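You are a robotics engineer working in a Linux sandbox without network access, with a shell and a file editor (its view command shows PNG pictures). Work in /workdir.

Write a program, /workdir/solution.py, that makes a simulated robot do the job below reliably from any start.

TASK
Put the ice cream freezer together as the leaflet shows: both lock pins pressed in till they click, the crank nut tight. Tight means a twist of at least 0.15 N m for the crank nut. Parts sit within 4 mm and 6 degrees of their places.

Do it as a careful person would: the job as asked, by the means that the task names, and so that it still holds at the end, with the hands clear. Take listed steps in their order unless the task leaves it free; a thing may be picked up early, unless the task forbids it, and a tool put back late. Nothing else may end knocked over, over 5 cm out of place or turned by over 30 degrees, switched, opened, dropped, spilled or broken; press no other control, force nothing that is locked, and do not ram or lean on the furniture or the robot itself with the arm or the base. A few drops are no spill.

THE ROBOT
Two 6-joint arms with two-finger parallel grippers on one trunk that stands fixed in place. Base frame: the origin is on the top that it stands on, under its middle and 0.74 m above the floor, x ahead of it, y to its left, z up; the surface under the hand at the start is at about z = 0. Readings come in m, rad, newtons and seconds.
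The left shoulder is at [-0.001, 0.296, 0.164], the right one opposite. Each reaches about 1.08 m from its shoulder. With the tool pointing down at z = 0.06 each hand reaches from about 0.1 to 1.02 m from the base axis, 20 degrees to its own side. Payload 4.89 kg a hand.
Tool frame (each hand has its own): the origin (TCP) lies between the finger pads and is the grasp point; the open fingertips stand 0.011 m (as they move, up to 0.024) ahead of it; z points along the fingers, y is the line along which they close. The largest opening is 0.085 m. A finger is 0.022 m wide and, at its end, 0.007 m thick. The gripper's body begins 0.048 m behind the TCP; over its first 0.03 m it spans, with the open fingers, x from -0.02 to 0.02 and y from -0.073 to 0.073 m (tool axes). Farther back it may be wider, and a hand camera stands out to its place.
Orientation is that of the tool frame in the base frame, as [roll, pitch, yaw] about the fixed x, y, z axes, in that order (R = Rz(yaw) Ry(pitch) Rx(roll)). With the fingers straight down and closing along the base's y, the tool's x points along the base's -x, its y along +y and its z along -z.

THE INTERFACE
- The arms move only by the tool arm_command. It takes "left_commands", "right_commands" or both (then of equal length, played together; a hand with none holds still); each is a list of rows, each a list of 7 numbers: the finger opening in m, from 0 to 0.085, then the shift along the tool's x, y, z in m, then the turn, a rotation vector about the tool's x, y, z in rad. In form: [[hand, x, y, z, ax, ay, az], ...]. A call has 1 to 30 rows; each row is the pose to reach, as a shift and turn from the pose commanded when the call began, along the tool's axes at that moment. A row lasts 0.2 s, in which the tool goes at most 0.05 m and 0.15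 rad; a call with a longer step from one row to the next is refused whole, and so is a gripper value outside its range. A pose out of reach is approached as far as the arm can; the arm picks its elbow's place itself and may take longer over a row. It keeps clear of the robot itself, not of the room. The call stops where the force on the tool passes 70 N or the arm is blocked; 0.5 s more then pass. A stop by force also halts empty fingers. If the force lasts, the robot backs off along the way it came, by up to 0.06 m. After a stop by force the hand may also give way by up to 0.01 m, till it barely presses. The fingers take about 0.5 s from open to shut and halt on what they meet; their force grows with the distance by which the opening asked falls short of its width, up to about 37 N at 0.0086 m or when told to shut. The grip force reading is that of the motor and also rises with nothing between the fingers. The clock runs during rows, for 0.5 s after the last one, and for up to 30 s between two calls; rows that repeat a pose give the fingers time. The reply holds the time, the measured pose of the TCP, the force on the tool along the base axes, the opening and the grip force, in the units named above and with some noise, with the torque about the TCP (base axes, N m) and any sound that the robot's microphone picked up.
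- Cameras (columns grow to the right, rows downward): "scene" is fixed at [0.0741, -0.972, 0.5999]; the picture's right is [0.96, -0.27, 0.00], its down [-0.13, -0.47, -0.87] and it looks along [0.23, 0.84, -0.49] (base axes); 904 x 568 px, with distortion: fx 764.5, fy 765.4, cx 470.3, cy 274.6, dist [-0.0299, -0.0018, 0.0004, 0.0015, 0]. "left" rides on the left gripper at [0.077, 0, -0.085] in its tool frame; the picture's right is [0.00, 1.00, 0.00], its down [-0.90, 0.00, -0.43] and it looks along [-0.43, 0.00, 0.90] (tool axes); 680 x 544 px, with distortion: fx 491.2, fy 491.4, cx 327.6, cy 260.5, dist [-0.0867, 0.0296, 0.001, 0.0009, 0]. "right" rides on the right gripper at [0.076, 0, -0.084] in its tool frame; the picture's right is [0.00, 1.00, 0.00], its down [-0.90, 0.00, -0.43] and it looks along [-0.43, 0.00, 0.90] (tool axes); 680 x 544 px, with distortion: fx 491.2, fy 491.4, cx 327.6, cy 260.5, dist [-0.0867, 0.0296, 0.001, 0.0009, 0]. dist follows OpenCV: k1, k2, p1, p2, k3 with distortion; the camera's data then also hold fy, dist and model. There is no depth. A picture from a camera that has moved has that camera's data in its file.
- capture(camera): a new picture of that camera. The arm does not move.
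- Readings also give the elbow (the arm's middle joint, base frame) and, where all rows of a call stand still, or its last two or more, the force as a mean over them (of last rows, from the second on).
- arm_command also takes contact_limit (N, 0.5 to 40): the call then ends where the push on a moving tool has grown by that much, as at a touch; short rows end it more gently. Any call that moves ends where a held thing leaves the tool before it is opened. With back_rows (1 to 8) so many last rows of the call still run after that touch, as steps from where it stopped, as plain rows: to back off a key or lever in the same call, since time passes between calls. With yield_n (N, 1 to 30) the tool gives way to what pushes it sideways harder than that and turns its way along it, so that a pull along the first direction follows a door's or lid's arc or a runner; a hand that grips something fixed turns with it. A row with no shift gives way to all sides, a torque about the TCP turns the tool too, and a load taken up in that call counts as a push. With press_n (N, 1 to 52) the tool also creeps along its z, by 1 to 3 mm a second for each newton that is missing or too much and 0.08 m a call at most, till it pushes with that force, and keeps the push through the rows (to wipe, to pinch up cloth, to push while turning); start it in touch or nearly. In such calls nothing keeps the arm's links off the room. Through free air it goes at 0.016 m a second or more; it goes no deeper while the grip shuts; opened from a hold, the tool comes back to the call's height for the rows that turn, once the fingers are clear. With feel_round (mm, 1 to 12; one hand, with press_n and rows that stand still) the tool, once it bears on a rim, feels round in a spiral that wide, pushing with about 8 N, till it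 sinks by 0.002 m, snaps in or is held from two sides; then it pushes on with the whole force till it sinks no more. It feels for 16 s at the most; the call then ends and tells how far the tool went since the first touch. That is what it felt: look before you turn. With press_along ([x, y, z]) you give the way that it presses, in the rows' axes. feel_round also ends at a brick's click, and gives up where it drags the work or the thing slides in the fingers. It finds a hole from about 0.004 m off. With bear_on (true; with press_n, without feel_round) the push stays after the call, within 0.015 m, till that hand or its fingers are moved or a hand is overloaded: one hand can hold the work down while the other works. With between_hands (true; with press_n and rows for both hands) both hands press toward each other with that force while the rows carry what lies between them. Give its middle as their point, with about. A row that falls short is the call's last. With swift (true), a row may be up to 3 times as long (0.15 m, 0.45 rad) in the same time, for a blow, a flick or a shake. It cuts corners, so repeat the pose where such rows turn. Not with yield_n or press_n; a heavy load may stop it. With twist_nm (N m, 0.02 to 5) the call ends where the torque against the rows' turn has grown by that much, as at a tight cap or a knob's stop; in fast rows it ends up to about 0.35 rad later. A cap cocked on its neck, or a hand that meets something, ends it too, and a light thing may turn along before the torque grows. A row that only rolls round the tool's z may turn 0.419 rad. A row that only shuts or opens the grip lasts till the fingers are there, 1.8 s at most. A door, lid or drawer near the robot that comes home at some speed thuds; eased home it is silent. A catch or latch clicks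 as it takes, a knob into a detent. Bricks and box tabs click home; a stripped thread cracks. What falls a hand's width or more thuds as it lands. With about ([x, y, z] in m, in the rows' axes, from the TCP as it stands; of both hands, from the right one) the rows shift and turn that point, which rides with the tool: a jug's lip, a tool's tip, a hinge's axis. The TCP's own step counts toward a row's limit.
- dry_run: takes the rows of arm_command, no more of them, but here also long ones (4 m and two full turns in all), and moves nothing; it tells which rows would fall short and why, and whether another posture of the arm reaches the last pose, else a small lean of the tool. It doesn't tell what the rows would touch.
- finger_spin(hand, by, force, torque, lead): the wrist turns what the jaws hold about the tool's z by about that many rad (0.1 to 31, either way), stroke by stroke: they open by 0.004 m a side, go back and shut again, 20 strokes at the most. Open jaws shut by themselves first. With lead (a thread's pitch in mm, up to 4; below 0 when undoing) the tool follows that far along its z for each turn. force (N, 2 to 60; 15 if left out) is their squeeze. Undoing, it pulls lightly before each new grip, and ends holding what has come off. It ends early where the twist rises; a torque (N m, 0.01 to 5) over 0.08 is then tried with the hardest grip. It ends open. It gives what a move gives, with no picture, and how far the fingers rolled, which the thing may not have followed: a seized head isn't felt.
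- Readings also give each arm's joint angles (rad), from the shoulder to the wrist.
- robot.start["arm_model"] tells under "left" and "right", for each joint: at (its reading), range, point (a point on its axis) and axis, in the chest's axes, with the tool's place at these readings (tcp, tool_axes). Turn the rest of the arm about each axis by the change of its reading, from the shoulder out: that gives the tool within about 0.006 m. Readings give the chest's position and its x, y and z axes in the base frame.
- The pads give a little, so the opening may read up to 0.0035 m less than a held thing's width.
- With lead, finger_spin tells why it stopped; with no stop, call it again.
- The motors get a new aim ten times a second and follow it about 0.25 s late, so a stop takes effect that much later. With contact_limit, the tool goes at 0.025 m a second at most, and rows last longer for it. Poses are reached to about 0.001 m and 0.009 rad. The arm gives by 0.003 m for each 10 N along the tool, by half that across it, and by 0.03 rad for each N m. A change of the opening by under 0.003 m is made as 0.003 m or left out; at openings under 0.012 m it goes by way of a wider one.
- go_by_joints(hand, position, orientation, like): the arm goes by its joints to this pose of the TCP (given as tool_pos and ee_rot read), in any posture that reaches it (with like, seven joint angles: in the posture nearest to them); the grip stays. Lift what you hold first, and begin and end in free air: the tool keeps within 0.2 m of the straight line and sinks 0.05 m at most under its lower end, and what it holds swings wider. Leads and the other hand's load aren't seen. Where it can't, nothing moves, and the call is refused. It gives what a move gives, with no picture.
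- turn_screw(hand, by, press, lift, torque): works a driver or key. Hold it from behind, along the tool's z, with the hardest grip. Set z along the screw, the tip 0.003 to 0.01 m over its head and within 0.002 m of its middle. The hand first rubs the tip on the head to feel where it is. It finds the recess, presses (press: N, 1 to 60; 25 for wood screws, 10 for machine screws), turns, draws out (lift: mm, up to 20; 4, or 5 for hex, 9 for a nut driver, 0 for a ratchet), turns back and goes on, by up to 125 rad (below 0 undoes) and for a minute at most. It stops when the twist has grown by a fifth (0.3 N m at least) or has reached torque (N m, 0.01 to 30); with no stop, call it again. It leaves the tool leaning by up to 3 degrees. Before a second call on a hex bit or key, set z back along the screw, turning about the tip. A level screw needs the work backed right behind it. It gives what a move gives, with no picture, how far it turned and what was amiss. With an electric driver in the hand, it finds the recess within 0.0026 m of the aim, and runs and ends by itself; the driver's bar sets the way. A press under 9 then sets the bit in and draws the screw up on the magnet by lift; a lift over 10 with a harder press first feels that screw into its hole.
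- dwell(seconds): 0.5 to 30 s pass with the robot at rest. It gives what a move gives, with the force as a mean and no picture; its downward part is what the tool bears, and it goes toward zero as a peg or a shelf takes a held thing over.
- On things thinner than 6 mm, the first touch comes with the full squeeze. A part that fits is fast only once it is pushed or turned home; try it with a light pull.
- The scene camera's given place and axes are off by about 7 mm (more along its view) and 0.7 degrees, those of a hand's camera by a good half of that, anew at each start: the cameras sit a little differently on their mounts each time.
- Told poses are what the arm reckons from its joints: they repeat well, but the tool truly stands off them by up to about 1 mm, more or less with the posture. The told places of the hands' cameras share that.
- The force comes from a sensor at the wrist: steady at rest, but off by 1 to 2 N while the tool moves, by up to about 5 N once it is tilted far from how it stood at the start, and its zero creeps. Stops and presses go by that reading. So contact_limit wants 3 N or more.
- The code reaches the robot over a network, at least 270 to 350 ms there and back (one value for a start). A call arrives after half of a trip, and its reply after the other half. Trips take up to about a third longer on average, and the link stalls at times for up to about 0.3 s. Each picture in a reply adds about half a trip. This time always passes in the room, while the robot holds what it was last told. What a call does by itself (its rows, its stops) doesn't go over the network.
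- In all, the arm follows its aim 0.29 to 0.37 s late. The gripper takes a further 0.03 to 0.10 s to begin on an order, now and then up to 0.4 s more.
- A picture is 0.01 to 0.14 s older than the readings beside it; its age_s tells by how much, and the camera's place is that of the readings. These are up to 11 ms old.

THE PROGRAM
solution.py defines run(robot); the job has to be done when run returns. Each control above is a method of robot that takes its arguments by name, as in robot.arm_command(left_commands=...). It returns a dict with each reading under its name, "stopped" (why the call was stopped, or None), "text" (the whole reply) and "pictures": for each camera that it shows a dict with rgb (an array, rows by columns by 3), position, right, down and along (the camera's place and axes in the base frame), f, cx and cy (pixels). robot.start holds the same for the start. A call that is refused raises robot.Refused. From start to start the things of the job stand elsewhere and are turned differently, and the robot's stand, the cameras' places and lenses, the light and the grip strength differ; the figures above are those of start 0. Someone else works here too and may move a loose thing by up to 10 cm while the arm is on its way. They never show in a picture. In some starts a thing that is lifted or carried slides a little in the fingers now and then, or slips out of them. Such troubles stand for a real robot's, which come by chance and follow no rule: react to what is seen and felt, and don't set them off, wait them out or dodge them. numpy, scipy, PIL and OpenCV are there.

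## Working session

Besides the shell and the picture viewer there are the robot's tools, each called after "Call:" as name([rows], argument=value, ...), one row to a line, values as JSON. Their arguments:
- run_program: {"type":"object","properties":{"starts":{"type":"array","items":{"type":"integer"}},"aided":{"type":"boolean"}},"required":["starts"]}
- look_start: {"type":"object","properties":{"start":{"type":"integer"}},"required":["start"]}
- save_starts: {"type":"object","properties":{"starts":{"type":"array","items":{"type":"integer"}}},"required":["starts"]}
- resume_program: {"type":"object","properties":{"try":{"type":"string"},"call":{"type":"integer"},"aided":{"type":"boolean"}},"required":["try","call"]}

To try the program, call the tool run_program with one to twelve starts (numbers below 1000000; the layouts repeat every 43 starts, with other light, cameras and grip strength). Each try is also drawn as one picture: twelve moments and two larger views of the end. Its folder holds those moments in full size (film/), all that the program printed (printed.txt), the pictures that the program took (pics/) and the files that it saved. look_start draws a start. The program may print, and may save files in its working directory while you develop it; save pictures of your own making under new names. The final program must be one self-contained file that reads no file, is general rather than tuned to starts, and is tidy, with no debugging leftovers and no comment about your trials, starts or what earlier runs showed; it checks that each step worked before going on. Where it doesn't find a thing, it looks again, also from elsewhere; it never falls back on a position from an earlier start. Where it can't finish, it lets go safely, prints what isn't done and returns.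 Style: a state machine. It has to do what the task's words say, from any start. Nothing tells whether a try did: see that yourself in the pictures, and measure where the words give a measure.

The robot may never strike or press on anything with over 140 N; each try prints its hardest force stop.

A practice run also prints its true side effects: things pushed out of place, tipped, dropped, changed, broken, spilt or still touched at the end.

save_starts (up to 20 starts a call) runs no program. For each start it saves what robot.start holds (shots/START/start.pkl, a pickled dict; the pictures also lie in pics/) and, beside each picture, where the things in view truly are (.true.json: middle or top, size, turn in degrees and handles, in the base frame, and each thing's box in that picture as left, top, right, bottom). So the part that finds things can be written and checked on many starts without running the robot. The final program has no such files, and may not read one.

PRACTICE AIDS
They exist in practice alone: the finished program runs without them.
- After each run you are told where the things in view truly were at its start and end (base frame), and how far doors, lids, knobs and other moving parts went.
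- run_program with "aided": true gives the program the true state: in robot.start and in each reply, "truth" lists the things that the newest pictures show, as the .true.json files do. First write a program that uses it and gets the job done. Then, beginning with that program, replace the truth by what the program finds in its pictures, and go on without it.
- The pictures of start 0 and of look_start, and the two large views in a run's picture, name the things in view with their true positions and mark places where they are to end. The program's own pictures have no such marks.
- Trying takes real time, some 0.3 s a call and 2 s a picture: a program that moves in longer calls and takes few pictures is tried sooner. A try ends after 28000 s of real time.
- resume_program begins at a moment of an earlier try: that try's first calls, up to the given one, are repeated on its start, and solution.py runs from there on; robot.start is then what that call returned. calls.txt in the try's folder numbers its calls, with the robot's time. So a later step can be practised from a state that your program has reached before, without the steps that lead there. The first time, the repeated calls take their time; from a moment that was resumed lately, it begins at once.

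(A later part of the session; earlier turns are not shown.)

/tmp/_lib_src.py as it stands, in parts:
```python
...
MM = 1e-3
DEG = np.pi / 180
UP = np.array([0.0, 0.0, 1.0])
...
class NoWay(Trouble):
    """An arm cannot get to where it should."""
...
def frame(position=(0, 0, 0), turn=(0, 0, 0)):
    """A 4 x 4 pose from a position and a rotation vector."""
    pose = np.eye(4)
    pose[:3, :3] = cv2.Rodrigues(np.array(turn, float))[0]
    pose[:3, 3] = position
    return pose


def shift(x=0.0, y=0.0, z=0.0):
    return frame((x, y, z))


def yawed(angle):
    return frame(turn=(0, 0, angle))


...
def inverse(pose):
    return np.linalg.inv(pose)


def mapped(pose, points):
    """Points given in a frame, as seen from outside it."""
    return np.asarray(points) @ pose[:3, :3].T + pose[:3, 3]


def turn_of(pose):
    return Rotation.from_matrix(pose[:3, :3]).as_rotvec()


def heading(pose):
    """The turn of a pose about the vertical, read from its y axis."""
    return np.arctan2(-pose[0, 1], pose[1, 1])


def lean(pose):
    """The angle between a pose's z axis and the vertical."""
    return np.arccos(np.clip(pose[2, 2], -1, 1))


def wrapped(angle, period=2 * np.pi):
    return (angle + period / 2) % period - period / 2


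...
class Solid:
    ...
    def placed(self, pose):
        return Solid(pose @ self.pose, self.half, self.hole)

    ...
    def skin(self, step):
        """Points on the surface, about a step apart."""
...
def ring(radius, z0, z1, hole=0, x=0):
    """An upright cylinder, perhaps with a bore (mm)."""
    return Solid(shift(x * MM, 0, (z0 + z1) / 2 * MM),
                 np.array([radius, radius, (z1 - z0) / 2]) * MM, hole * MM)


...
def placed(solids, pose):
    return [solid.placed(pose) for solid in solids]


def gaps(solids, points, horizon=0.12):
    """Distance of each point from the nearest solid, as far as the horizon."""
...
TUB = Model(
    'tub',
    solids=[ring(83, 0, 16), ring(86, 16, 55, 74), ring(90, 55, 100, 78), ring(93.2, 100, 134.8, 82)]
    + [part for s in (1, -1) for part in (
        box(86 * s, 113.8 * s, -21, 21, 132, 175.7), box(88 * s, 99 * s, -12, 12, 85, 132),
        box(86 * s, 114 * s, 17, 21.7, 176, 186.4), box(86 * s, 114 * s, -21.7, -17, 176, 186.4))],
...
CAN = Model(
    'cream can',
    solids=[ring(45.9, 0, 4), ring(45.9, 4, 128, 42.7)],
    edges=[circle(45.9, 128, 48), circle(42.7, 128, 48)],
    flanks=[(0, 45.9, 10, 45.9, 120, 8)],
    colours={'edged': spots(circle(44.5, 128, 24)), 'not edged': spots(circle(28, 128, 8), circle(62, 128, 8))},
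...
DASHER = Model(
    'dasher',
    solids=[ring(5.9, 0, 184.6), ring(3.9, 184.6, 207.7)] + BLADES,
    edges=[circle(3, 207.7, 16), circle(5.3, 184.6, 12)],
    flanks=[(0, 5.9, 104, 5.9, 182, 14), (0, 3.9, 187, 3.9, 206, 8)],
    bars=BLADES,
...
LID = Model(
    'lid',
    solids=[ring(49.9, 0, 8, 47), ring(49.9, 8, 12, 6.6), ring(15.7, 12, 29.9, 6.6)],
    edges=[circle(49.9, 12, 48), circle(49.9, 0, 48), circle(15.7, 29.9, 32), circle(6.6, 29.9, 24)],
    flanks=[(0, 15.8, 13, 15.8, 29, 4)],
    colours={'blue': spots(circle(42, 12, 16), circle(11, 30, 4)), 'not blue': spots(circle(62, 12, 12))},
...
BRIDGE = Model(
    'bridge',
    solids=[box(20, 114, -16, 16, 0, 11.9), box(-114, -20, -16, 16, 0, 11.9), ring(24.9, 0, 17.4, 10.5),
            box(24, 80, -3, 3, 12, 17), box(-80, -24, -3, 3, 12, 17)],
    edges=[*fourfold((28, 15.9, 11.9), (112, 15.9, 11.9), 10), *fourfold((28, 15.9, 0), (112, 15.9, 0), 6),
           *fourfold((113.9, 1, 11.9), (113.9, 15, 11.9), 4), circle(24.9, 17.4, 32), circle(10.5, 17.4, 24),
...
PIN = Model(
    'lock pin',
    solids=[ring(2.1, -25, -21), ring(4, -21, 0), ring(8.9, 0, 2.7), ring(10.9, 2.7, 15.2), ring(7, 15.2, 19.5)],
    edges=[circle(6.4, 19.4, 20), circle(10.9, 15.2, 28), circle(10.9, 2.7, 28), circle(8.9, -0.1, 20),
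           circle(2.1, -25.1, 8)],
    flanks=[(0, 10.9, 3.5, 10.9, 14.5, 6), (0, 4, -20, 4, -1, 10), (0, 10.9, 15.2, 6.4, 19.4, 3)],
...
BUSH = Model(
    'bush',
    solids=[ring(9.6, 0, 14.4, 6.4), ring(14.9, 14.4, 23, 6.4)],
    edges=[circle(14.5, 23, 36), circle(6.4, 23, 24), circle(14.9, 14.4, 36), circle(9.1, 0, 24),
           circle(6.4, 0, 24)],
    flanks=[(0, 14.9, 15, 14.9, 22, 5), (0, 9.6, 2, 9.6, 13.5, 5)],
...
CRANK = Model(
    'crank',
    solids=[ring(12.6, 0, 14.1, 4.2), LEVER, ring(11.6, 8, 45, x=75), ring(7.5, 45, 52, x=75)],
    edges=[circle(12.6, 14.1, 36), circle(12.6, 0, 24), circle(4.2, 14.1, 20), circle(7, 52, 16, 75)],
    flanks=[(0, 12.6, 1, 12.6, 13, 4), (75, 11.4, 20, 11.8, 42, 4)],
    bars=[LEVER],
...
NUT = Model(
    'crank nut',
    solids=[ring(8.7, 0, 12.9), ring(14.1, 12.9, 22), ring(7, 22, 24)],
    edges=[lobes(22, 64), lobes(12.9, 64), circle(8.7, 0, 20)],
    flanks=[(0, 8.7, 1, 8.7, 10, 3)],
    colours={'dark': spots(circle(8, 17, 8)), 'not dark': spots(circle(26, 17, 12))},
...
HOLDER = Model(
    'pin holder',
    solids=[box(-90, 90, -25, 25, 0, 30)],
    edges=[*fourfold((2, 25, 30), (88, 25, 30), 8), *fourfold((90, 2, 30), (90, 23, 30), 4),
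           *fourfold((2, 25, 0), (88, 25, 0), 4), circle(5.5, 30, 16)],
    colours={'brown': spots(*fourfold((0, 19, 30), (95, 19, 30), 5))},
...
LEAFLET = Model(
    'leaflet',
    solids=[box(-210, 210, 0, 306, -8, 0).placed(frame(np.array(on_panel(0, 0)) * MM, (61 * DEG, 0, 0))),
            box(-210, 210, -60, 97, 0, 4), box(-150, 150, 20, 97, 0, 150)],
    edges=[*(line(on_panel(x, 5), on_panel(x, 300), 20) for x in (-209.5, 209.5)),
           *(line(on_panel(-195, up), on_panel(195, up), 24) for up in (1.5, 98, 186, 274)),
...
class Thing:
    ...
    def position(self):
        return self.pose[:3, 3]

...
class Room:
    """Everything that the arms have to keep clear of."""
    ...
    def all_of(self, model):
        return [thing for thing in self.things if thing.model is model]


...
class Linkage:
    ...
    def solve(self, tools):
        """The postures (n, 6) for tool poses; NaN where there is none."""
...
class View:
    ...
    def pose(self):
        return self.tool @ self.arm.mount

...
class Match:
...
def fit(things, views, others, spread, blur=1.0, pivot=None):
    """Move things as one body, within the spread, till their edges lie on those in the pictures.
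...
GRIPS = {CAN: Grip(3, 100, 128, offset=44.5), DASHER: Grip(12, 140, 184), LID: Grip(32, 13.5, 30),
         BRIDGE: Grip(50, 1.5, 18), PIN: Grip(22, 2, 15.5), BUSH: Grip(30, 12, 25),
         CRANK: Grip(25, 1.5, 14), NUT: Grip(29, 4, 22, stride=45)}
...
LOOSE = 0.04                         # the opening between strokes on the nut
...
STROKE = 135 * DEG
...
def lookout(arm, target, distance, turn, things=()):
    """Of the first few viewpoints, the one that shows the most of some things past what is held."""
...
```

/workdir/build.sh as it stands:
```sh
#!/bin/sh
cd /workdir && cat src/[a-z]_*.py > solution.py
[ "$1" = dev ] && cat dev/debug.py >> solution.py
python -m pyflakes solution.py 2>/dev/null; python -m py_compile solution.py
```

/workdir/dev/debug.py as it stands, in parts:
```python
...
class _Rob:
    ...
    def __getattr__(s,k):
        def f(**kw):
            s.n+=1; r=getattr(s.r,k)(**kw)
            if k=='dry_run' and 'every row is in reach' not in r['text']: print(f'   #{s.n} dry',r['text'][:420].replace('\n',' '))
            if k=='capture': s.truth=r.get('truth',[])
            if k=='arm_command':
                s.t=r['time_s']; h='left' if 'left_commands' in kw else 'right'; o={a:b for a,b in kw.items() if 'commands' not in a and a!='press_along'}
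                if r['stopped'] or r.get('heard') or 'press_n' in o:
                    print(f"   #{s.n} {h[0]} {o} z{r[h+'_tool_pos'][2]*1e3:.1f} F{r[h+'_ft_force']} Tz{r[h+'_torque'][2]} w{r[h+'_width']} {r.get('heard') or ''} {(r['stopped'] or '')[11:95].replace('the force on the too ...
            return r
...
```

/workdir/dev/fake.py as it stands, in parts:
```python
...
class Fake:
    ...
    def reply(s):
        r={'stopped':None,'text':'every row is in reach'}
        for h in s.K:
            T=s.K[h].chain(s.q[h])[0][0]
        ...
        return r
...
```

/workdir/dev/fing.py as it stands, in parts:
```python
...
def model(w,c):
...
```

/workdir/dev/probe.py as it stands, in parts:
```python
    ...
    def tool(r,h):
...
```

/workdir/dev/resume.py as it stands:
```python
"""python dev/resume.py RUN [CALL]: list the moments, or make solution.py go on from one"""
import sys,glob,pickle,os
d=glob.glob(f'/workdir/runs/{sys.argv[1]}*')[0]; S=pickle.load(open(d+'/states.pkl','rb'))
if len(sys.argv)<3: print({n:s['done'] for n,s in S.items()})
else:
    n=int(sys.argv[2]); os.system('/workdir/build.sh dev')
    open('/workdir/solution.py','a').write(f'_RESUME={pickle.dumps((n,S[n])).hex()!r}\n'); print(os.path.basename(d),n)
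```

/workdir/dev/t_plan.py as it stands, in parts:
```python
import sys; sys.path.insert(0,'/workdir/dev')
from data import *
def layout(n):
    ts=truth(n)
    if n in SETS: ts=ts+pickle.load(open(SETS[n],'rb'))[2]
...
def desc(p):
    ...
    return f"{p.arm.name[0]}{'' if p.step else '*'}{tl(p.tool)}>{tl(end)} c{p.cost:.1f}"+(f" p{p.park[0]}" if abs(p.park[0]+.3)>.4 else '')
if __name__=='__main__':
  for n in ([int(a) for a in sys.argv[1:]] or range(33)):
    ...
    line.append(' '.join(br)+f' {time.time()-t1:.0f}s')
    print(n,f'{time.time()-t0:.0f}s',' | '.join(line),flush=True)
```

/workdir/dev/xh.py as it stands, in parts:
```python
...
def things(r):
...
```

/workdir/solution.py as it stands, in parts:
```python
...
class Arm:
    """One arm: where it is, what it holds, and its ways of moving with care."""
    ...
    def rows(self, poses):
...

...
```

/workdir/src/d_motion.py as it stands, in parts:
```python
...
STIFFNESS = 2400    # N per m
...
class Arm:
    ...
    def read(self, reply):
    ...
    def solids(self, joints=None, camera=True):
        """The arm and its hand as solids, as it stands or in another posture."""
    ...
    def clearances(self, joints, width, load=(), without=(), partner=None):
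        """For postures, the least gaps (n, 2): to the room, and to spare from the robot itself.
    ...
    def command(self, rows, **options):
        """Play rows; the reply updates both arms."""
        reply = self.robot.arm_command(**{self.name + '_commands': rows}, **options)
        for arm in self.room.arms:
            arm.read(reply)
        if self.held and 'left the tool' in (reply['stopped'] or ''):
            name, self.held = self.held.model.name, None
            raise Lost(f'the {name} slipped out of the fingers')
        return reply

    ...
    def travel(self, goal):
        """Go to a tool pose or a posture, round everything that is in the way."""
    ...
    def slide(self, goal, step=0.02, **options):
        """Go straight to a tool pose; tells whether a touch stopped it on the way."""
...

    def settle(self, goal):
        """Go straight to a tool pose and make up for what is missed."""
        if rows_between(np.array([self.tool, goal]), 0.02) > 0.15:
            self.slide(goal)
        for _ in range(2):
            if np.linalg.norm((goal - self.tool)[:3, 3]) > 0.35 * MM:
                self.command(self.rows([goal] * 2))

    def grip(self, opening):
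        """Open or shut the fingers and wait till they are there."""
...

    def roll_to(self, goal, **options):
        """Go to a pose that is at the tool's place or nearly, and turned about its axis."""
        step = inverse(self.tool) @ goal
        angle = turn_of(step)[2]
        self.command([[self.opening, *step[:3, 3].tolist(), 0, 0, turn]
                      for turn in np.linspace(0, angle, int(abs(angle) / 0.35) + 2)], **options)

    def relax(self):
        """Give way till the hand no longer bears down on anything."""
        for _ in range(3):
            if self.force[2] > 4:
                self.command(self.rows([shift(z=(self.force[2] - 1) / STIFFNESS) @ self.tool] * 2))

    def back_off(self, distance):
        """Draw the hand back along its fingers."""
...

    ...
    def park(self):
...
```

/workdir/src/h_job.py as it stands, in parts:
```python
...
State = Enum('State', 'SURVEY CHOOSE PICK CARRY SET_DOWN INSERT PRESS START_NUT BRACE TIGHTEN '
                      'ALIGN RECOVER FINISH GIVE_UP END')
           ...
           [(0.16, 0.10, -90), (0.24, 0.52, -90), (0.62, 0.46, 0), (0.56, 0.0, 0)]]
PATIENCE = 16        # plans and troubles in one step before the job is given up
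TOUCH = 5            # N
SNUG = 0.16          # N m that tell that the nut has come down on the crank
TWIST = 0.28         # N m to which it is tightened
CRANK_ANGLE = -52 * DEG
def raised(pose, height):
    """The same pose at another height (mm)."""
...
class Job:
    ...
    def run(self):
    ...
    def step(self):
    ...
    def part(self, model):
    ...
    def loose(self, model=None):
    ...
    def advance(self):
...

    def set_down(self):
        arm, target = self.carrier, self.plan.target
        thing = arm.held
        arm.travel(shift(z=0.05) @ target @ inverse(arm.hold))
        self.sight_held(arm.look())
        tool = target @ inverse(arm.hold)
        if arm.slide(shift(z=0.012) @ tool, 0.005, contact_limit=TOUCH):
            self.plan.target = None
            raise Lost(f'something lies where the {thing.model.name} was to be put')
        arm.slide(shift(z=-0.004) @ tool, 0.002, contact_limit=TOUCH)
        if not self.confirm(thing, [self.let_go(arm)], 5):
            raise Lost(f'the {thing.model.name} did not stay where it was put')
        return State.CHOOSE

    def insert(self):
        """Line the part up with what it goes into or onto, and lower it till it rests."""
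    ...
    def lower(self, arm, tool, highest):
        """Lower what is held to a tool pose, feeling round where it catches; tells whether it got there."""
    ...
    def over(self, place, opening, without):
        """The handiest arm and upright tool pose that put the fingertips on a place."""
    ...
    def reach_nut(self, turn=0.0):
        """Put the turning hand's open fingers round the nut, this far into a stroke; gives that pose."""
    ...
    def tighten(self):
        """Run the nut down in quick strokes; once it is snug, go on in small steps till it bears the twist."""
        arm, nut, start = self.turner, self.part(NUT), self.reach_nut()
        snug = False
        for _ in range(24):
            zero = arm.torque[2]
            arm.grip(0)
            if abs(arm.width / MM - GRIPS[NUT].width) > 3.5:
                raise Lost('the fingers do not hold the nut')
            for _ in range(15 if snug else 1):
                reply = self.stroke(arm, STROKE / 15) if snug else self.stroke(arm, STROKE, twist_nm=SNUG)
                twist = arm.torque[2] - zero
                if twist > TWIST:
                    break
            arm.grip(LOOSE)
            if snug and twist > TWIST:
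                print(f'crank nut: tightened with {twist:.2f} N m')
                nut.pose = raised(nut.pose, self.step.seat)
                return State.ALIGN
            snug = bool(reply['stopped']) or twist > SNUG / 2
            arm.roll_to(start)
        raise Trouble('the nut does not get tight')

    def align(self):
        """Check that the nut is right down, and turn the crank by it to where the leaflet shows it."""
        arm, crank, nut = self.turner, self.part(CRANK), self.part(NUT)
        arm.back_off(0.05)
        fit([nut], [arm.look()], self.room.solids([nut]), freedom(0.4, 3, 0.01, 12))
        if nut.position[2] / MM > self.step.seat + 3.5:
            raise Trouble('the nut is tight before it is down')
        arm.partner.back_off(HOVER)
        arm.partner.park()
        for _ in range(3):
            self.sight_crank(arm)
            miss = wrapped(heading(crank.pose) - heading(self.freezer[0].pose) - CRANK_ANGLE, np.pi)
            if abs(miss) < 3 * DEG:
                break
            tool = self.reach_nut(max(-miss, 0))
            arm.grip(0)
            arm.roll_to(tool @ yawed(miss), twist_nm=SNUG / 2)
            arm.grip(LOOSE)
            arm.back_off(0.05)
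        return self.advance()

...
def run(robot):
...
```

Call:
resume_program(try="032_start68", call=408, aided=true)

```text
start 68: the program ran to its end; ended at 912 s after 151 calls; force stops 0; side effects: none; picture: runs/033_start68/film.png
truly, at the start (base frame, m): freezer tub middle [0.367, 0.086, 0.094], turned -88.0 degrees; cream can middle [0.534, 0.508, 0.064], turned 146.0 degrees; dasher middle [0.387, 0.39, 0.104], turned -98.0 degrees; can lid middle [0.234, 0.296, 0.015], turned 80.0 degrees; freezer bridge middle [0.499, -0.205, 0.009], turned -73.0 degrees; bearing bush middle [0.294, -0.303, 0.012], turned -10.0 degrees; freezer crank middle [0.28, -0.116, 0.026], turned 165.0 degrees; lock pin middle [0.513, -0.016, 0.011], turned -106.0 degrees; lock pin middle [0.304, -0.441, 0.011], turned 145.0 degrees; crank nut middle [0.152, -0.054, 0.012], turned -142.0 degrees; leaflet middle [0.681, 0.095, 0.133], turned -90.0 degrees; pin holder middle [0.375, -0.18, 0.015], turned -90.0 degrees
truly, at the end (base frame, m): freezer tub middle [0.366, 0.085, 0.094], turned -89.0 degrees; cream can middle [0.367, 0.085, 0.08], turned 98.0 degrees; can lid middle [0.366, 0.085, 0.15], turned 51.0 degrees; freezer bridge middle [0.366, 0.086, 0.185], turned 91.0 degrees; bearing bush middle [0.366, 0.086, 0.192], turned 41.0 degrees; freezer crank middle [0.338, 0.062, 0.231], turned -139.0 degrees; lock pin middle [0.368, -0.015, 0.186], turned -130.0 degrees; lock pin middle [0.363, 0.185, 0.186], turned -108.0 degrees; crank nut middle [0.366, 0.086, 0.231], turned -82.0 degrees
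er tub:(-0.1,-0.2,1.0) t0.0/0 y-0.1 sher:(-0.8,-0.3,1.6) t0.4/0 y2.1 0.73/302 0.86/31
   #440 sight_held  nut:(-0.9,0.6,0.5) t0.3/0 0.80/103 0.80/103 0.80/103 d[0.1 0.1 0. ] r[-0.1  0.   0.2]
   #440 sight_freezer tub:(-0.2,-0.5,0.7) t0.0/0 y-0.1 sher:(-0.8,-0.6,1.1) t0.4/0 y2.2 0.67/643 0.80/56
   #450 r {'contact_limit': 6} z255.1 F[-0.2, 1.6, 0.0] Tz0.02 w0.0296  row 6 (right hand): touch; the comma
[insert #432-450 t675 cpu1] 
   #451 r {'press_n': 11, 'twist_nm': 0.16} z253.8 F[-0.7, 1.4, 9.8] Tz0.02 w0.0296  
[start_nut #450-456 t685 cpu0] 
   #459 sight_crank rank:(-0.0,-0.9,1.4) t1.2/4 y-0.8  nut:(0.1,-0.5,2.0) t0.3/0 z228.0 0.75/96
[brace #456-471 t709 cpu1] 
   #485 l {'press_n': 11, 'twist_nm': 0.16} z247.4 F[-1.6, 1.5, 9.6] Tz0.04 w0.0292  
   #489 l {'press_n': 11, 'twist_nm': 0.16} z242.5 F[0.6, 0.2, 11.5] Tz0.02 w0.0292  
   #493 l {'press_n': 11, 'twist_nm': 0.16} z243.3 F[5.9, 0.8, 11.1] Tz0.04 w0.0292  
   #497 l {'press_n': 11, 'twist_nm': 0.16} z242.8 F[9.7, -3.5, 9.8] Tz0.04 w0.0292  
   #501 l {'press_n': 11, 'twist_nm': 0.16} z242.3 F[13.6, -3.5, 11.1] Tz0.06 w0.0292  
   #505 l {'press_n': 11, 'twist_nm': 0.16} z243.3 F[14.1, -2.6, 11.1] Tz0.06 w0.0292  
   #509 l {'press_n': 11, 'twist_nm': 0.16} z243.3 F[13.3, -2.5, 9.9] Tz0.06 w0.0296  
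   #513 l {'press_n': 11, 'twist_nm': 0.16} z242.8 F[13.2, -4.3, 11.7] Tz0.07 w0.0296  
   #517 l {'press_n': 11, 'twist_nm': 0.16} z243.2 F[13.0, -3.1, 12.4] Tz0.07 w0.0292  
   #521 l {'press_n': 11, 'twist_nm': 0.16} z242.7 F[13.2, -3.9, 11.0] Tz0.05 w0.0296  
   #525 l {'press_n': 11, 'twist_nm': 0.16} z244.0 F[13.5, -2.3, 9.8] Tz0.07 w0.0296  
   #529 l {'press_n': 11, 'twist_nm': 0.16} z243.4 F[13.5, -3.2, 11.8] Tz0.06 w0.0296  
   #533 l {'press_n': 11, 'twist_nm': 0.16} z243.0 F[12.6, -5.3, 9.8] Tz0.09 w0.0296  
   #537 l {'press_n': 11, 'twist_nm': 0.16} z242.4 F[13.1, -5.3, 11.7] Tz0.07 w0.0296  
   #541 l {'press_n': 11, 'twist_nm': 0.16} z242.7 F[7.3, -3.4, 0.1] Tz0.0 w0.0296  row 11 (left hand): the torque grew by the amount asked; the commanded pose is now t
   #545 l {'press_n': 11} z247.9 F[-1.2, -0.5, 11.4] Tz0.15 w0.0296  
   #546 l {'press_n': 11} z247.8 F[0.0, -2.7, 11.6] Tz0.29 w0.0296  
crank nut: tightened with 0.29 N m
[tighten #471-547 t893 cpu0] 
   #557 sight_crank rank:(0.3,-0.3,-1.3) t0.4/0 y-1.1  nut:(0.2,-0.0,1.7) t0.3/0 z220.7 0.68/102
crank nut: in place
[align #547-557 t906 cpu1]  nut:(0.2,-0.0,1.7) t0.3/0
The freezer is put together.
[finish #557-559 t912 cpu0]
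```

```bash
cd /workdir && python dev/resume.py 032_start68 408 && cat >> solution.py <<'E'
_cmd=Arm.command
def command(self,rows,**o):
    r=_cmd(self,rows,**o)
    if self.robot.n>478: print('      ',self.robot.n,len(rows),(np.array(rows[-1])*1e3).round(1).tolist(),(self.tool[:3,3]*1e3).round(1).tolist(),self.force.tolist(),self.width,r['time_s'])
    if self.robot.n>497: raise SystemExit
    return r
Arm.command=command
E
```

```text
032_start68 408
```

Call:
resume_program(try="032_start68", call=408, aided=true)

```text
start 68: the program ran to its end; ended at 763 s after 90 calls; force stops 0; side effects: ice knob is still touched; picture: runs/034_start68/film.png
truly, at the start (base frame, m): freezer tub middle [0.367, 0.086, 0.094], turned -88.0 degrees; cream can middle [0.534, 0.508, 0.064], turned 146.0 degrees; dasher middle [0.387, 0.39, 0.104], turned -98.0 degrees; can lid middle [0.234, 0.296, 0.015], turned 80.0 degrees; freezer bridge middle [0.499, -0.205, 0.009], turned -73.0 degrees; bearing bush middle [0.294, -0.303, 0.012], turned -10.0 degrees; freezer crank middle [0.28, -0.116, 0.026], turned 165.0 degrees; lock pin middle [0.513, -0.016, 0.011], turned -106.0 degrees; lock pin middle [0.304, -0.441, 0.011], turned 145.0 degrees; crank nut middle [0.152, -0.054, 0.012], turned -142.0 degrees; leaflet middle [0.681, 0.095, 0.133], turned -90.0 degrees; pin holder middle [0.375, -0.18, 0.015], turned -90.0 degrees
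truly, at the end (base frame, m): freezer tub middle [0.367, 0.086, 0.094], turned -88.0 degrees; cream can middle [0.366, 0.086, 0.08], turned 99.0 degrees; dasher middle [0.367, 0.086, 0.124], turned -152.0 degrees; can lid middle [0.367, 0.086, 0.15], turned 51.0 degrees; freezer bridge middle [0.366, 0.085, 0.185], turned 92.0 degrees; bearing bush middle [0.367, 0.086, 0.192], turned 42.0 degrees; freezer crank middle [0.338, 0.061, 0.229], turned -140.0 degrees; lock pin middle [0.37, -0.014, 0.186], turned -129.0 degrees; lock pin middle [0.364, 0.186, 0.186], turned -108.0 degrees; crank nut middle [0.367, 0.086, 0.236], turned -111.0 degrees; pin holder middle [0.375, -0.18, 0.015], turned -90.0 degrees; leaflet middle [0.681, 0.095, 0.133], turned -90.0 degrees
(0.1,-0.3,2.4) t0.2/0 z228.4 0.75/96
[brace #456-471 t709 cpu1] 
       479 12 [40.0, 0.2, 0.1, 49.8, 1.6, 4.0, 0.0] [367.9, 86.2, 247.8] [-0.4, 0.2, 0.1] 0.0399 720.6
       480 2 [40.0, 0.2, 0.3, -0.2, 1.6, 4.0, 0.0] [368.5, 87.1, 247.9] [-0.3, 0.4, -0.1] 0.0399 721.9
       481 2 [40.0, 0.2, -0.8, -0.1, -8.6, -3.0, 0.0] [368.0, 86.4, 248.8] [-0.2, 0.3, 0.0] 0.0399 723.2
       482 2 [0.0, 0.0, 0.0, 0.0, 0.0, 0.0, 0.0] [367.9, 86.4, 248.9] [0.1, 0.4, 0.3] 0.0292 724.8
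   #483 l {'press_n': 11, 'twist_nm': 0.16} z248.4 F[0.8, 0.7, 11.4] Tz0.02 w0.0292  
       483 12 [0.0, 0.0, 0.0, 0.0, 0.0, 0.0, 2356.2] [368.1, 86.6, 248.4] [0.8, 0.7, 11.4] 0.0292 728.1
       484 2 [40.0, 0.0, 0.0, 0.0, 0.0, 0.0, 0.0] [368.1, 86.6, 248.4] [-0.1, 0.5, -0.5] 0.0396 730.1
       485 8 [40.0, -0.2, 0.0, 0.4, 0.0, 0.0, -2351.0] [367.3, 86.7, 242.9] [0.0, 0.1, 0.3] 0.0396 732.7
       486 2 [0.0, 0.0, 0.0, 0.0, 0.0, 0.0, 0.0] [367.3, 86.8, 243.2] [-0.1, 0.5, 0.7] 0.0292 734.2
   #487 l {'press_n': 11, 'twist_nm': 0.16} z242.5 F[1.6, 0.5, 11.1] Tz0.02 w0.0292  
       487 12 [0.0, 0.0, 0.0, 0.0, 0.0, 0.0, 2356.2] [368.8, 86.1, 242.5] [1.6, 0.5, 11.1] 0.0292 738.0
       488 2 [40.0, 0.0, 0.0, 0.0, 0.0, 0.0, 0.0] [368.9, 86.1, 242.6] [-0.1, 0.0, -0.2] 0.0396 740.0
       489 8 [40.0, -0.9, -0.7, -5.4, 0.0, 0.0, -2360.0] [366.2, 87.4, 243.6] [-0.2, 0.4, 0.4] 0.0396 742.5
       490 2 [0.0, 0.0, 0.0, 0.0, 0.0, 0.0, 0.0] [366.2, 87.4, 243.7] [-0.4, 0.4, 0.7] 0.0292 744.0
   #491 l {'press_n': 11, 'twist_nm': 0.16} z243.5 F[3.0, 0.4, 10.8] Tz0.04 w0.0292  
       491 12 [0.0, 0.0, 0.0, 0.0, 0.0, 0.0, 2356.2] [368.1, 86.2, 243.5] [3.0, 0.4, 10.8] 0.0292 747.4
       492 2 [40.0, 0.0, 0.0, 0.0, 0.0, 0.0, 0.0] [368.2, 86.2, 243.5] [0.0, 0.6, -0.2] 0.0396 749.4
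       493 8 [40.0, -0.2, -0.4, -4.5, 0.0, 0.0, -2356.0] [365.7, 87.3, 242.5] [-0.4, 0.0, -0.1] 0.0396 751.9
       494 2 [0.0, 0.0, 0.0, 0.0, 0.0, 0.0, 0.0] [365.7, 87.0, 242.6] [0.0, -0.2, 0.1] 0.0292 753.4
   #495 l {'press_n': 11, 'twist_nm': 0.16} z242.2 F[3.0, -1.6, 10.8] Tz0.03 w0.0292  
       495 12 [0.0, 0.0, 0.0, 0.0, 0.0, 0.0, 2356.2] [367.5, 86.4, 242.2] [3.0, -1.6, 10.8] 0.0292 756.8
       496 2 [40.0, 0.0, 0.0, 0.0, 0.0, 0.0, 0.0] [367.6, 86.4, 242.2] [0.0, 0.7, 0.0] 0.0396 758.8
       497 8 [40.0, 0.3, 0.0, -5.8, 0.0, 0.0, -2351.0] [366.2, 87.0, 242.9] [-0.3, 0.6, 0.2] 0.0396 761.4
       498 2 [0.0, 0.0, 0.0, 0.0, 0.0, 0.0, 0.0] [366.1, 86.9, 243.1] [-0.4, 0.1, 0.9] 0.0292 762.9
[tighten #471-498 t763 cpu0]
```

```bash
cd /workdir; cat /tmp/plan_all.txt | cut -c1-330
```

```text
0 8s can l0>0 c0.6 | her l0>0 c0.2 | lid l30>30 c1.5 | dge r0>0 c0.8 | pin r60>-30 c2.8 | pin NONE/l*-15>-15 c3.5 | ush r0>0 c2.0 | ank l0>0 c1.4 | nut r0>0 c0.6 | l1 l0 l0 l1 l0 l0 l0 r0 r0 r0 r0 r0 1s
1 14s can l0>0 c0.5 | her l0>0 c0.1 | lid l30>30 c1.6 | dge r0>0 c0.8 | pin NONE/r*15>15 c5.2 | pin NONE/r*15>15 c3.8 | ush r60>-9 c2.8 | ank r0>0 c1.2 | nut r0>0 c0.6 | l0 l0 l0 l0 l0 l0 l0 r0 r0 r0 r0 l1 2s
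2 9s can l0>0 c0.5 | her l0>0 c0.0 | lid l30>30 c1.7 | dge r0>0 c0.8 | pin r30>-60 c2.8 | pin r60>-30 c3.3 | ush r0>0 c1.9 | ank r0>0 c1.3 | nut r0>0 c1.9 | l0 l0 l0 l0 l1 l1 l0 r0 r0 r0 r0 l1 2s
3 10s can l0>0 c0.7 | her l0>0 c0.1 | lid l30>30 c1.6 | dge r0>0 c0.7 | pin NONE/r*0>0 c2.9 | pin r60>-30 c1.7 | ush r0>0 c2.0 | ank r60>60 c3.8 | nut l0>0 c3.1 | l0 l0 l0 l0 l0 l0 r1 r0 r0 r0 r0 l0 1s
4 26s can l0>0 c0.6 | her l0>0 c0.0 | lid l30>30 c1.6 | dge r0>0 c0.9 | pin r-30>60 c2.7 | pin NONE/r*0>0 c3.4 | ush NONE/r*60>-30 c13.7 | ank r15>15 c1.7 | nut l0>0 c1.1 | l0 l0 l0 l0 l0 l0 l1 r0 r0 r0 r0 l1 1s
5 8s can l0>0 c0.5 | her l0>0 c0.2 | lid l30>30 c1.6 | dge r0>0 c0.8 | pin r60>-30 c5.3/r*60>60 c8.4 | pin r45>-45 c2.4 | ush r0>0 c1.9 | ank r0>0 c1.5 | nut r0>0 c0.5 | l0 l0 l0 l0 -- l0 l1 r0 r0 r0 r0 l1 2s
6 15s can l0>0 c0.6 | her l0>0 c0.1 | lid l30>30 c1.5 | dge NONE/NONE | pin NONE/r*0>0 c3.2 | pin l60>-30 c1.8 | ush r-15>-15 c2.7 | ank r0>0 c1.3 | nut NONE/r*-30>-30 c2.6 | l0 l0 l0 l0 -- l0 l1 r0 r0 r0 r0 l1 2s
7 5s can l0>0 c0.6 | her l0>0 c0.1 | lid l30>30 c1.5 | dge r0>0 c0.7 | pin r60>-30 c1.7 | - | ush r0>0 c2.0 | ank r0>0 c1.2 | nut r0>0 c0.6 | l0 l0 l0 l1 l0 l0 l0 r0 r0 r0 r0 l1 2s
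8 15s can l0>0 c0.5 | her l0>0 c0.0 | lid l30>30 c1.6 | dge NONE/NONE | pin NONE/r*45>45 c4.3 | - | ush r0>0 c2.0 | ank l0>0 c2.8 | nut r0>0 c0.6 | l0 l0 l0 l1 l0 l0 l0 r0 r0 r0 r0 l1 1s
9 10s can l0>0 c0.6 | her l0>0 c0.2 | lid l30>30 c1.7 | dge r0>0 c0.9 | pin NONE/r*30>30 c5.6 | pin NONE/r*-15>-15 c3.9 | ush r0>0 c1.9 | ank r0>0 c1.3 | nut NONE/r*-30>-30 c2.7 | l1 l0 l0 l0 l0 l0 l0 r0 r1 r0 r0 r0 1s
10 8s can l0>0 c0.6 | her l0>0 c0.2 | lid l30>30 c1.6 | dge r45>45 c2.0 | pin l45>-45 c2.8 | pin r45>-45 c2.1 | ush r0>0 c2.0 | ank r0>0 c1.5 | nut r0>0 c0.6 | l0 l0 l0 l0 -- l0 l1 r0 r0 r0 r0 l1 2s
11 11s can l0>0 c0.5 | her l0>0 c0.1 | lid l30>30 c1.6 | dge r0>0 c0.8 | pin l30>-60 c2.8 | pin NONE/r*45>45 c5.6 | ush r0>0 c1.9 | - | nut r0>0 c0.7 | l0 l0 l0 l0 l0 l0 l0 r0 r0 r0 r0 r0 1s
12 7s can l0>0 c0.6 | her l-15>-15 c0.4 | lid l30>30 c1.6 | dge r15>15 c1.6 | pin r60>-30 c1.5 | pin r45>-45 c2.2 | ush r0>0 c2.5 | ank r30>30 c2.5 | nut r0>0 c0.6 | l0 l0 l0 l0 -- l1 l1 r0 r0 r0 r0 l1 1s
13 11s can l0>0 c0.5 | her l0>0 c0.4 | lid l30>30 c1.7 | dge r0>0 c0.8 | pin l-30>60 c5.6/l*0>0 c3.5 | pin r60>-30 c2.1 | ush r-30>-30 c3.3 | ank r0>0 c1.3 | nut NONE/r*15>15 c1.7 | l0 l0 l0 l0 l2 l1 l1 r0 r0 r0 r0 l1 1s
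14 7s can l0>0 c0.4 | her l0>0 c0.0 | lid l30>30 c1.6 | dge r0>0 c0.7 | pin r60>-30 c2.5 | pin r30>-60 c2.5 | ush r-30>-30 c3.3 | ank r15>15 c1.8 | nut r0>0 c1.0 | l0 l0 l0 l1 l0 l0 l0 r0 r0 r0 r0 l1 1s
15 7s can l0>0 c0.5 | her l0>0 c0.2 | lid l30>30 c1.5 | dge r0>0 c0.9 | pin NONE/r*15>15 c3.4 | pin r30>-60 c4.7/r*0>0 c3.3 | ush r0>0 c1.9 | ank l-30>-30 c2.7 | nut r0>0 c0.7 | l0 l0 l0 l0 l0 l0 l0 r0 r0 r0 r0 l1 1s
16 9s can l0>0 c0.6 | her l0>0 c0.2 | lid l30>30 c1.6 | dge r0>0 c0.9 | pin r30>-60 c4.0/r*15>15 c3.8 | pin r60>-30 c2.2 | ush l0>0 c2.4 | ank l0>0 c1.5 | nut NONE/r*30>30 c2.4 | l0 l0 l0 l1 l0 l0 l0 r0 r0 r0 r0 l1 1s
17 14s can l0>0 c0.6 | her l0>0 c0.1 | lid l45>45 c1.9 | dge r0>0 c0.8 | pin l30>-60 c2.8 | pin r60>-30 c1.5 | ush NONE/r*60>-30 c12.8 | ank r15>15 c1.7 | nut r0>0 c0.6 | l0 l0 l0 l0 -- l1 l1 r0 r0 r0 r0 l1 1s
18 9s can l0>0 c0.6 | her l0>0 c0.1 | - | dge r0>0 c0.8 | pin NONE/r*0>0 c3.4 | pin NONE/r*60>60 c4.9 | ush r0>0 c3.2 | ank r0>0 c1.2 | nut NONE/r*15>15 c1.9 | l0 l0 l0 l1 l0 l0 l1 r0 r0 r0 r0 l1 1s
19 36s can l0>0 c0.6 | her l0>0 c0.1 | lid l-30>-30 c1.9 | dge r0>0 c0.8 | pin NONE/r*-30>-30 c4.4 | pin r60>-30 c2.5 | ush NONE/r*0>0 c4.3 | ank r0>0 c1.4 | nut r0>0 c0.5 | l0 l0 l0 l0 l0 l0 l0 r0 r0 r0 r0 l1 1s
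20 10s can l0>0 c0.6 | her l0>0 c0.3 | lid l30>30 c1.5 | dge r0>0 c0.8 | pin r60>-30 c1.7 | pin NONE/r*15>15 c3.2 | ush NONE/NONE | ank r15>15 c1.7 | nut NONE/r*30>30 c2.3 | l0 l0 l0 l0 l0 l0 l0 r0 r0 r0 r0 l1 1s
21 12s can l0>0 c0.5 | her l0>0 c0.0 | lid l30>30 c1.6 | dge r0>0 c0.9 | pin NONE/r*60>60 c5.4 | pin r45>-45 c2.1 | ush r30>30 c3.1 | ank r0>0 c1.3 | nut NONE/r*15>15 c1.7 | l0 l0 l0 l0 l1 l1 l1 r0 r0 r0 r0 l1 1s
22 5s can l0>0 c0.6 | her l0>0 c0.2 | lid l30>30 c1.6 | dge r0>0 c0.7 | pin r45>-45 c2.2 | pin r60>-30 c2.0 | ush r60>-9 c2.8 | ank r0>0 c1.3 | nut r0>0 c0.6 | l0 l0 l0 l0 l0 l0 l1 r0 r0 r0 r0 l1 1s
23 6s can l0>0 c0.5 | her l0>0 c0.3 | lid l30>30 c1.5 | dge r0>0 c0.9 | pin NONE/NONE | pin r-30>60 c2.9 | ush r0>0 c1.9 | ank r0>0 c1.3 | nut l0>0 c1.2 | l0 l0 l0 l1 l0 l0 l0 r0 r0 r0 r0 l1 1s
24 8s can l0>0 c0.6 | her l0>0 c0.2 | lid l30>30 c1.6 | dge r15>15 c2.8 | pin r30>-60 c2.5 | pin NONE/r*0>0 c4.4 | ush r0>0 c1.9 | ank r15>15 c1.7 | nut r0>0 c0.7 | l0 l0 l0 l0 l0 l0 r0 r0 r0 r0 r0 l1 1s
25 5s can l0>0 c0.6 | her l0>0 c0.1 | lid l30>30 c1.5 | dge r0>0 c0.9 | pin l60>-30 c3.0 | pin r60>-30 c1.5 | ush r0>0 c1.9 | ank r0>0 c1.3 | nut r0>0 c0.7 | l0 l0 l0 l0 l1 l0 l0 r0 r0 r0 r0 l1 1s
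26 9s can l0>0 c0.6 | her l0>0 c0.2 | lid l30>30 c1.6 | dge r0>0 c0.8 | pin r30>-60 c5.5/r*0>0 c3.5 | pin NONE/r*-30>-30 c4.0 | ush l0>0 c2.4 | ank l0>0 c1.3 | nut r0>0 c0.6 | l0 l0 l0 l1 l0 l0 l0 r0 r0 r0 r0 r0 1s
27 7s can l0>0 c0.4 | her l0>0 c0.3 | lid l30>30 c1.6 | dge r15>15 c1.1 | pin l-30>60 c6.7/r*0>0 c2.9 | pin r30>-60 c2.6 | ush r0>0 c2.1 | ank l0>0 c1.6 | nut r0>0 c0.7 | l0 l0 l0 l0 -- -- l1 r0 r0 r0 r0 l1 1s
28 7s can l0>0 c0.5 | her l0>0 c0.1 | lid l30>30 c1.6 | dge r0>0 c0.8 | pin r45>-45 c2.5 | pin r30>-60 c4.5/r*0>0 c2.8 | ush r0>0 c2.0 | ank r15>15 c1.7 | nut r0>0 c0.6 | l0 l0 l0 l0 l1 l0 l0 r0 r0 r0 r0 r0 1s
29 11s can l0>0 c0.4 | her l0>0 c0.1 | lid l30>30 c1.5 | dge r0>0 c0.8 | pin NONE/r*0>0 c3.6 | pin NONE/r*-15>-15 c5.7 | ush r30>30 c3.2 | ank r-15>-15 c2.0 | nut r0>0 c0.6 | l0 l0 l0 l1 l0 l0 l0 r0 r0 r0 r0 l1 1s
30 10s can l0>0 c0.5 | her l0>0 c0.1 | lid l30>30 c1.6 | dge r0>0 c0.9 | pin r30>-60 c4.5/r*0>0 c2.9 | pin r60>-30 c1.6 | ush r0>0 c1.9 | ank r30>30 c2.5 | nut r0>0 c0.6 | l0 l0 l0 l1 l0 l0 l0 r0 r0 r0 r0 l1 1s
31 13s can l0>0 c0.5 | her l0>0 c0.1 | lid l30>30 c1.5 | dge r0>0 c0.8 | pin r60>-30 c1.4 | pin NONE/r*0>0 c3.0 | ush NONE/r*60>-30 c12.7 | ank r0>0 c1.2 | nut r0>0 c0.6 | l0 l0 l0 l0 l0 l0 l0 r0 r0 r0 r0 l1 1s
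32 6s can l0>0 c1.1 | her l0>0 c0.2 | lid l30>30 c1.6 | dge r0>0 c0.8 | pin r30>-60 c3.0 | pin r60>-30 c2.0 | ush r0>0 c1.9 | ank r0>0 c1.3 | nut r0>0 c0.6 | l0 l0 l0 l0 l1 l0 l0 r0 r0 r0 r0 l1 1s
```

```bash
cd /workdir && python - <<'E'
s=open('src/d_motion.py').read()
a=s.index('    def roll_to(self'); b=s.index('    def relax')
s=s[:a]+'''    def roll(self, angle, back=0.0, **options):
        """Turn the tool about its own axis, after drawing it back a little."""
        turns = np.linspace(0, angle, int(abs(angle) / 0.35) + 2)
        self.command([[self.opening, 0, 0, -back, 0, 0, turn] for turn in turns], **options)

'''+s[b:]
s=s.replace('''    def settle(self, goal):
        """Go straight to a tool pose and make up for what is missed."""''','''    def settle(self, goal, tolerance=0.35 * MM):
        """Go straight to a tool pose and make up for what is missed."""''').replace("[:3, 3]) > 0.35 * MM:","[:3, 3]) > tolerance:")
open('src/d_motion.py','w').write(s)
s=open('src/h_job.py').read()
s=s.replace('''                if twist > TWIST:
                    break
            arm.grip(LOOSE)''','''                if twist > TWIST:
                    break
            give = arm.force[2] / STIFFNESS
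            arm.grip(LOOSE)''')
s=s.replace('''                nut.pose = raised(nut.pose, self.step.seat)
''','''                nut.pose = raised(nut.pose, self.step.seat)
                arm.roll(0, give)
''')
s=s.replace('''            arm.roll_to(start)
''','''            arm.roll(turn_of(inverse(arm.tool) @ start)[2], give)
            arm.settle(start, 0.8 * MM)
''')
s=s.replace('''            tool = self.reach_nut(max(-miss, 0))
            arm.grip(0)
            arm.roll_to(tool @ yawed(miss), twist_nm=SNUG / 2)''','''            self.reach_nut(max(-miss, 0))
            arm.grip(0)
            arm.roll(miss, twist_nm=SNUG / 2)''')
open('src/h_job.py','w').write(s)
E
cat > dev/sim.py <<'E'
"""the whole state machine on a kinematic stand-in with true poses: python dev/sim.py [-v] N... (N>=100: mixed layouts)"""
import sys,io,contextlib,traceback; sys.path.insert(0,'/workdir/dev')
from t_plan import *
G=fit.__globals__; G['fit']=lambda *a,**k: Match(.9,100)
def lay(n):
    if n<100: return layout(n)
    rng=np.random.default_rng(n); base=layout(n%33); keep=[t for t in base if t.model in (TUB,LEAFLET,HOLDER)]
    pool=[t for k in range(33) for t in layout(k) if t.position[2]<.016 or t.model is BUSH and lean(t.pose)>3]
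    for m in (CAN,DASHER,LID,BRIDGE,CRANK,PIN,PIN,BUSH,NUT):
        P=[t for t in pool if t.model is m and (lean(t.pose)>.1 or t.position[2]<.003)]
        for _ in range(3000):
            t=P[rng.integers(len(P))]; c=mapped(t.pose,(.037*(m is CRANK),0,0))*(1,1,0)
            th=Thing(m,frame(c+np.r_[rng.normal(0,.015,2),0],UP*rng.uniform(-3.14,3.14))@frame(-c)@t.pose)
            pts=np.vstack([s.skin(.01) for s in th.solids()]); S=[s for k in keep for s in k.solids()]+Room.POLE+[ring(80,0,200).placed(shift(0,y)) for y in (.296,-.296)]
            if gaps(S,pts).min()>(.04 if m in(CAN,DASHER,LID) else .012) and np.linalg.norm(c-[k for k in keep if k.model is TUB][0].position)>.1: keep.append(th); break
    return keep
class Dummy:
    def __init__(s,arm): s.arm=arm; s.load=[]
class Sim(Job):
    def __init__(s,n):
        f=Fake(n if n<100 else n%33); super().__init__(f); s.n=n; s.log=[]; s.first=True; s.worst=[1,1]
        old=f.arm_command
        def cmd(**k):
            h='left' if 'left_commands' in k else 'right'; arm=next(a for a in s.arms if a.name==h); R=k[h+'_commands']
            q=arm.linkage.solve([arm.tool@frame(r[1:4],r[4:]) for r in R])
            if np.isnan(q).any(): raise NoWay('FAKE out of reach in '+s.now)
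            wo=[arm.held]+([s.plan.thing] if s.plan else [])+(s.freezer[-3:] if s.now in('press','brace','tighten','align') else [])
            c=arm.clearances(q,arm.width,[] if 'contact_limit' in k or s.now in('pick','start_nut','insert','set_down') else arm.load,wo).min(0)
            if c[0]<-.001 or c[1]<-.022: s.log.append(f'!!{s.now}{(c*1e3).round()}')
            r=old(**k)
            if R[-1][0]==0 and s.now!='press': f.w[h]=GRIPS[s.plan.thing.model].width*MM; r=f.reply()
            return r
        f.arm_command=cmd
        for st in State:
            if st is not State.END: s.wrap(st.name.lower())
    def wrap(s,name):
        old=getattr(s,name)
        def f():
            s.now=name
            try: r=old()
            except Trouble as t: s.log.append(f'<{name}: {t}>'); raise
            if name=='choose' and r is State.PICK: s.log.append(s.plan.thing.model.name[-3:]+' '+desc(s.plan).replace(' c',' '))
            return r
        setattr(s,name,f)
    def survey(s):
        if s.first: s.room.things=lay(s.n); s.room.unseen=[]; s.room.left_wall=700; s.freezer=s.room.all_of(TUB); s.first=False
        for a in s.arms: a.park()
        return State.CARRY if s.carrier else State.CHOOSE
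    def choose(s):
        while not s.loose(s.step.model):
            th=Thing(s.step.model,s.freezer[0].pose@shift(s.step.along*MM,0,s.step.seat*MM)); s.room.things.append(th); s.freezer.append(th); s.log.append('-')
            if s.step.model is NUT: s.done+=1; return State.FINISH
            s.advance()
        return super().choose()
    def confirm(s,thing,*a):
        if s.now=='set_down': thing.pose=s.plan.target
        return True
    def sight_held(s,v): pass
    def sight_freezer(s,*a): pass
    def check_seat(s,thing,v): thing.pose=raised(thing.pose,s.step.seat+12*(thing.model is PIN)+7*(thing.model is BUSH))
    def press(s):
        st,th=s.step,s.freezer[-1]; arm,tool=s.over(th.position+UP*st.press[1]*MM,st.press[0]*MM,[th,s.part(DASHER)]); arm.slide(tool); th.pose=raised(th.pose,st.seat); arm.back_off(.05); return s.advance()
    def sight_crank(s,arm): arm.travel(lookout(arm,s.part(CRANK).position,.28,heading(arm.tool)))
    def tighten(s):
        s.reach_nut(); s.turner.roll(STROKE); s.part(NUT).pose=raised(s.part(NUT).pose,219); c=s.part(CRANK); s.log.append(f'{wrapped(heading(c.pose)-heading(s.freezer[0].pose)-CRANK_ANGLE,np.pi)/DEG:.0f}'); c.pose=raised(s.freezer[0].pose,205)@yawed(CRANK_ANGLE); return State.ALIGN
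Arm.look=lambda s: Dummy(s); G['View']=lambda *a: None; G['PATIENCE']=9
if __name__=='__main__':
    for n in [int(a) for a in sys.argv[1:] if a!='-v']:
        t0=time.time(); j=Sim(n)
        try:
            with contextlib.redirect_stdout(io.StringIO()): j.run()
        except Exception: j.log.append(traceback.format_exc()[-600:])
        L=j.log if '-v' in sys.argv else [l for l in j.log if not(l[:3] in('can','her','lid','dge','ank','ush','nut','pin') and '*' not in l and ' p' not in l and float(l.split()[2])<3.6)]
        print(n,'ok' if j.done==9 else f'FAIL@{j.done}',f'{time.time()-t0:.0f}s',' | '.join(L),flush=True)
E
export OMP_NUM_THREADS=1 OPENBLAS_NUM_THREADS=1; python dev/sim.py 0 2 4 6 8 10 12 14 16 18 20 22 > /tmp/a.txt 2>&1 & python dev/sim.py 1 3 5 7 9 11 13 15 17 19 21 23 > /tmp/b.txt 2>&1; wait; sort -n /tmp/a.txt /tmp/b.txt | cut -c1-600
```

```text
0 ok 18s ush r*0>0 1.3 | pin l*-15>-15 3.5 | !!set_down[-14.  19.] | !!set_down[-14.  19.] | 3
1 ok 27s pin r*15>15 3.8 | !!set_down[-14.  19.] | !!set_down[-14.  19.] | pin r*15>15 5.2 | !!set_down[-14.  19.] | !!set_down[-14.  19.] | 3
2 ok 17s 3
3 ok 20s pin r*0>0 2.9 | !!set_down[-14.  19.] | !!set_down[-14.  19.] | ank r60>60 3.9 | 3
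4 FAIL@6 131s pin r*0>0 3.4 | !!set_down[-14.  19.] | !!set_down[-14.  19.] | ush r*60>-30 13.7 | !!set_down[-24.  19.] | !!set_down[-24.  19.] | ush r*0>0 10.4 | !!set_down[-14.  19.] | !!set_down[-14.  19.] | ush r*0>0 10.4 | !!set_down[-14.  19.] | !!set_down[-14.  19.] | ush r*0>0 10.4 | !!set_down[-14.  19.] | !!set_down[-14.  19.] | ush r*0>0 10.4 | !!set_down[-14.  19.] | !!set_down[-14.  19.] | ush r*0>0 10.4 | !!set_down[-14.  19.] | !!set_down[-14.  19.] | ush r*0>0 10.4 | !!set_down[-14.  19.] | !!set_down[-14.  19.] | ush r*0>0 10.4 | !!set_down[-14.  19.] | !!set_down[-14.  19.] |
5 ok 20s pin r60>-30 5.2 | 3
6 ok 30s ush r*30>30 2.2 | pin r*0>0 3.1 | !!set_down[-14.  19.] | !!set_down[-14.  19.] | nut r*-30>-30 2.6 | 3
7 ok 15s - | 3
8 ok 25s ush r*0>0 1.0 | pin r*45>45 4.2 | !!set_down[-14.  19.] | !!set_down[-14.  19.] | - | 3
9 ok 31s pin r*-15>-15 3.7 | !!set_down[-14.  19.] | !!set_down[-14.  19.] | pin r*30>30 5.6 | !!set_down[-14.  19.] | !!set_down[-14.  19.] | nut r*-30>-30 2.7 | 3
10 ok 21s 3
11 ok 22s pin r*45>45 5.6 | !!set_down[-14.  19.] | !!set_down[-14.  19.] | - | 52
12 ok 20s 3
13 ok 29s pin l*0>0 3.6 | !!set_down[-14.  19.] | !!set_down[-14.  19.] | nut r*15>15 1.7 | -57
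14 ok 21s 3
15 ok 27s pin r*0>0 3.3 | !!set_down[-14.  19.] | !!set_down[-14.  19.] | pin r*15>15 3.5 | !!set_down[-14.  19.] | !!set_down[-14.  19.] | 3
16 ok 31s pin r30>-60 3.8 | <pick: the left arm finds no clear way> | nut r*30>30 2.4 | 3
17 FAIL@6 122s ush r*60>-30 12.8 | !!set_down[-24.  19.] | !!set_down[-24.  19.] | ush r*0>0 10.5 | !!set_down[-14.  19.] | !!set_down[-14.  19.] | ush r*0>0 10.5 | !!set_down[-14.  19.] | !!set_down[-14.  19.] | ush r*0>0 10.5 | !!set_down[-14.  19.] | !!set_down[-14.  19.] | ush r*0>0 10.5 | !!set_down[-14.  19.] | !!set_down[-14.  19.] | ush r*0>0 10.5 | !!set_down[-14.  19.] | !!set_down[-14.  19.] | ush r*0>0 10.5 | !!set_down[-14.  19.] | !!set_down[-14.  19.] | ush r*0>0 10.5 | !!set_down[-14.  19.] | !!set_down[-14.  19.] | ush r*0>0 10.5 | !!set_down[-14.  19.] | !!set_down[-14.  19.]
18 ok 27s - | pin r*0>0 3.4 | !!set_down[-14.  19.] | !!set_down[-14.  19.] | pin r*60>60 4.9 | !!set_down[-5. 19.] | !!set_down[-5. 19.] | nut r*15>15 1.9 | 3
19 ok 65s pin r*-30>-30 4.4 | !!set_down[-14.  19.] | !!set_down[-14.  19.] | ush r*0>0 4.3 | !!set_down[-16.  19.] | !!set_down[-16.  19.] | ush r45>-24 3.8 | 3
20 FAIL@6 76s pin r*15>15 3.2 | !!set_down[-14.  19.] | !!set_down[-14.  19.] | <choose: no way is found to take the bush> | <choose: no way is found to take the bush> | <choose: no way is found to take the bush> | <choose: no way is found to take the bush> | <choose: no way is found to take the bush>
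21 ok 28s pin r*60>60 5.4 | !!set_down[-5. 19.] | !!set_down[-5. 19.] | nut r*15>15 1.7 | 3
22 ok 16s 3
23 FAIL@5 62s <choose: no way is found to take the lock pin> | <choose: no way is found to take the lock pin> | <choose: no way is found to take the lock pin> | <choose: no way is found to take the lock pin> | <choose: no way is found to take the lock pin>
```

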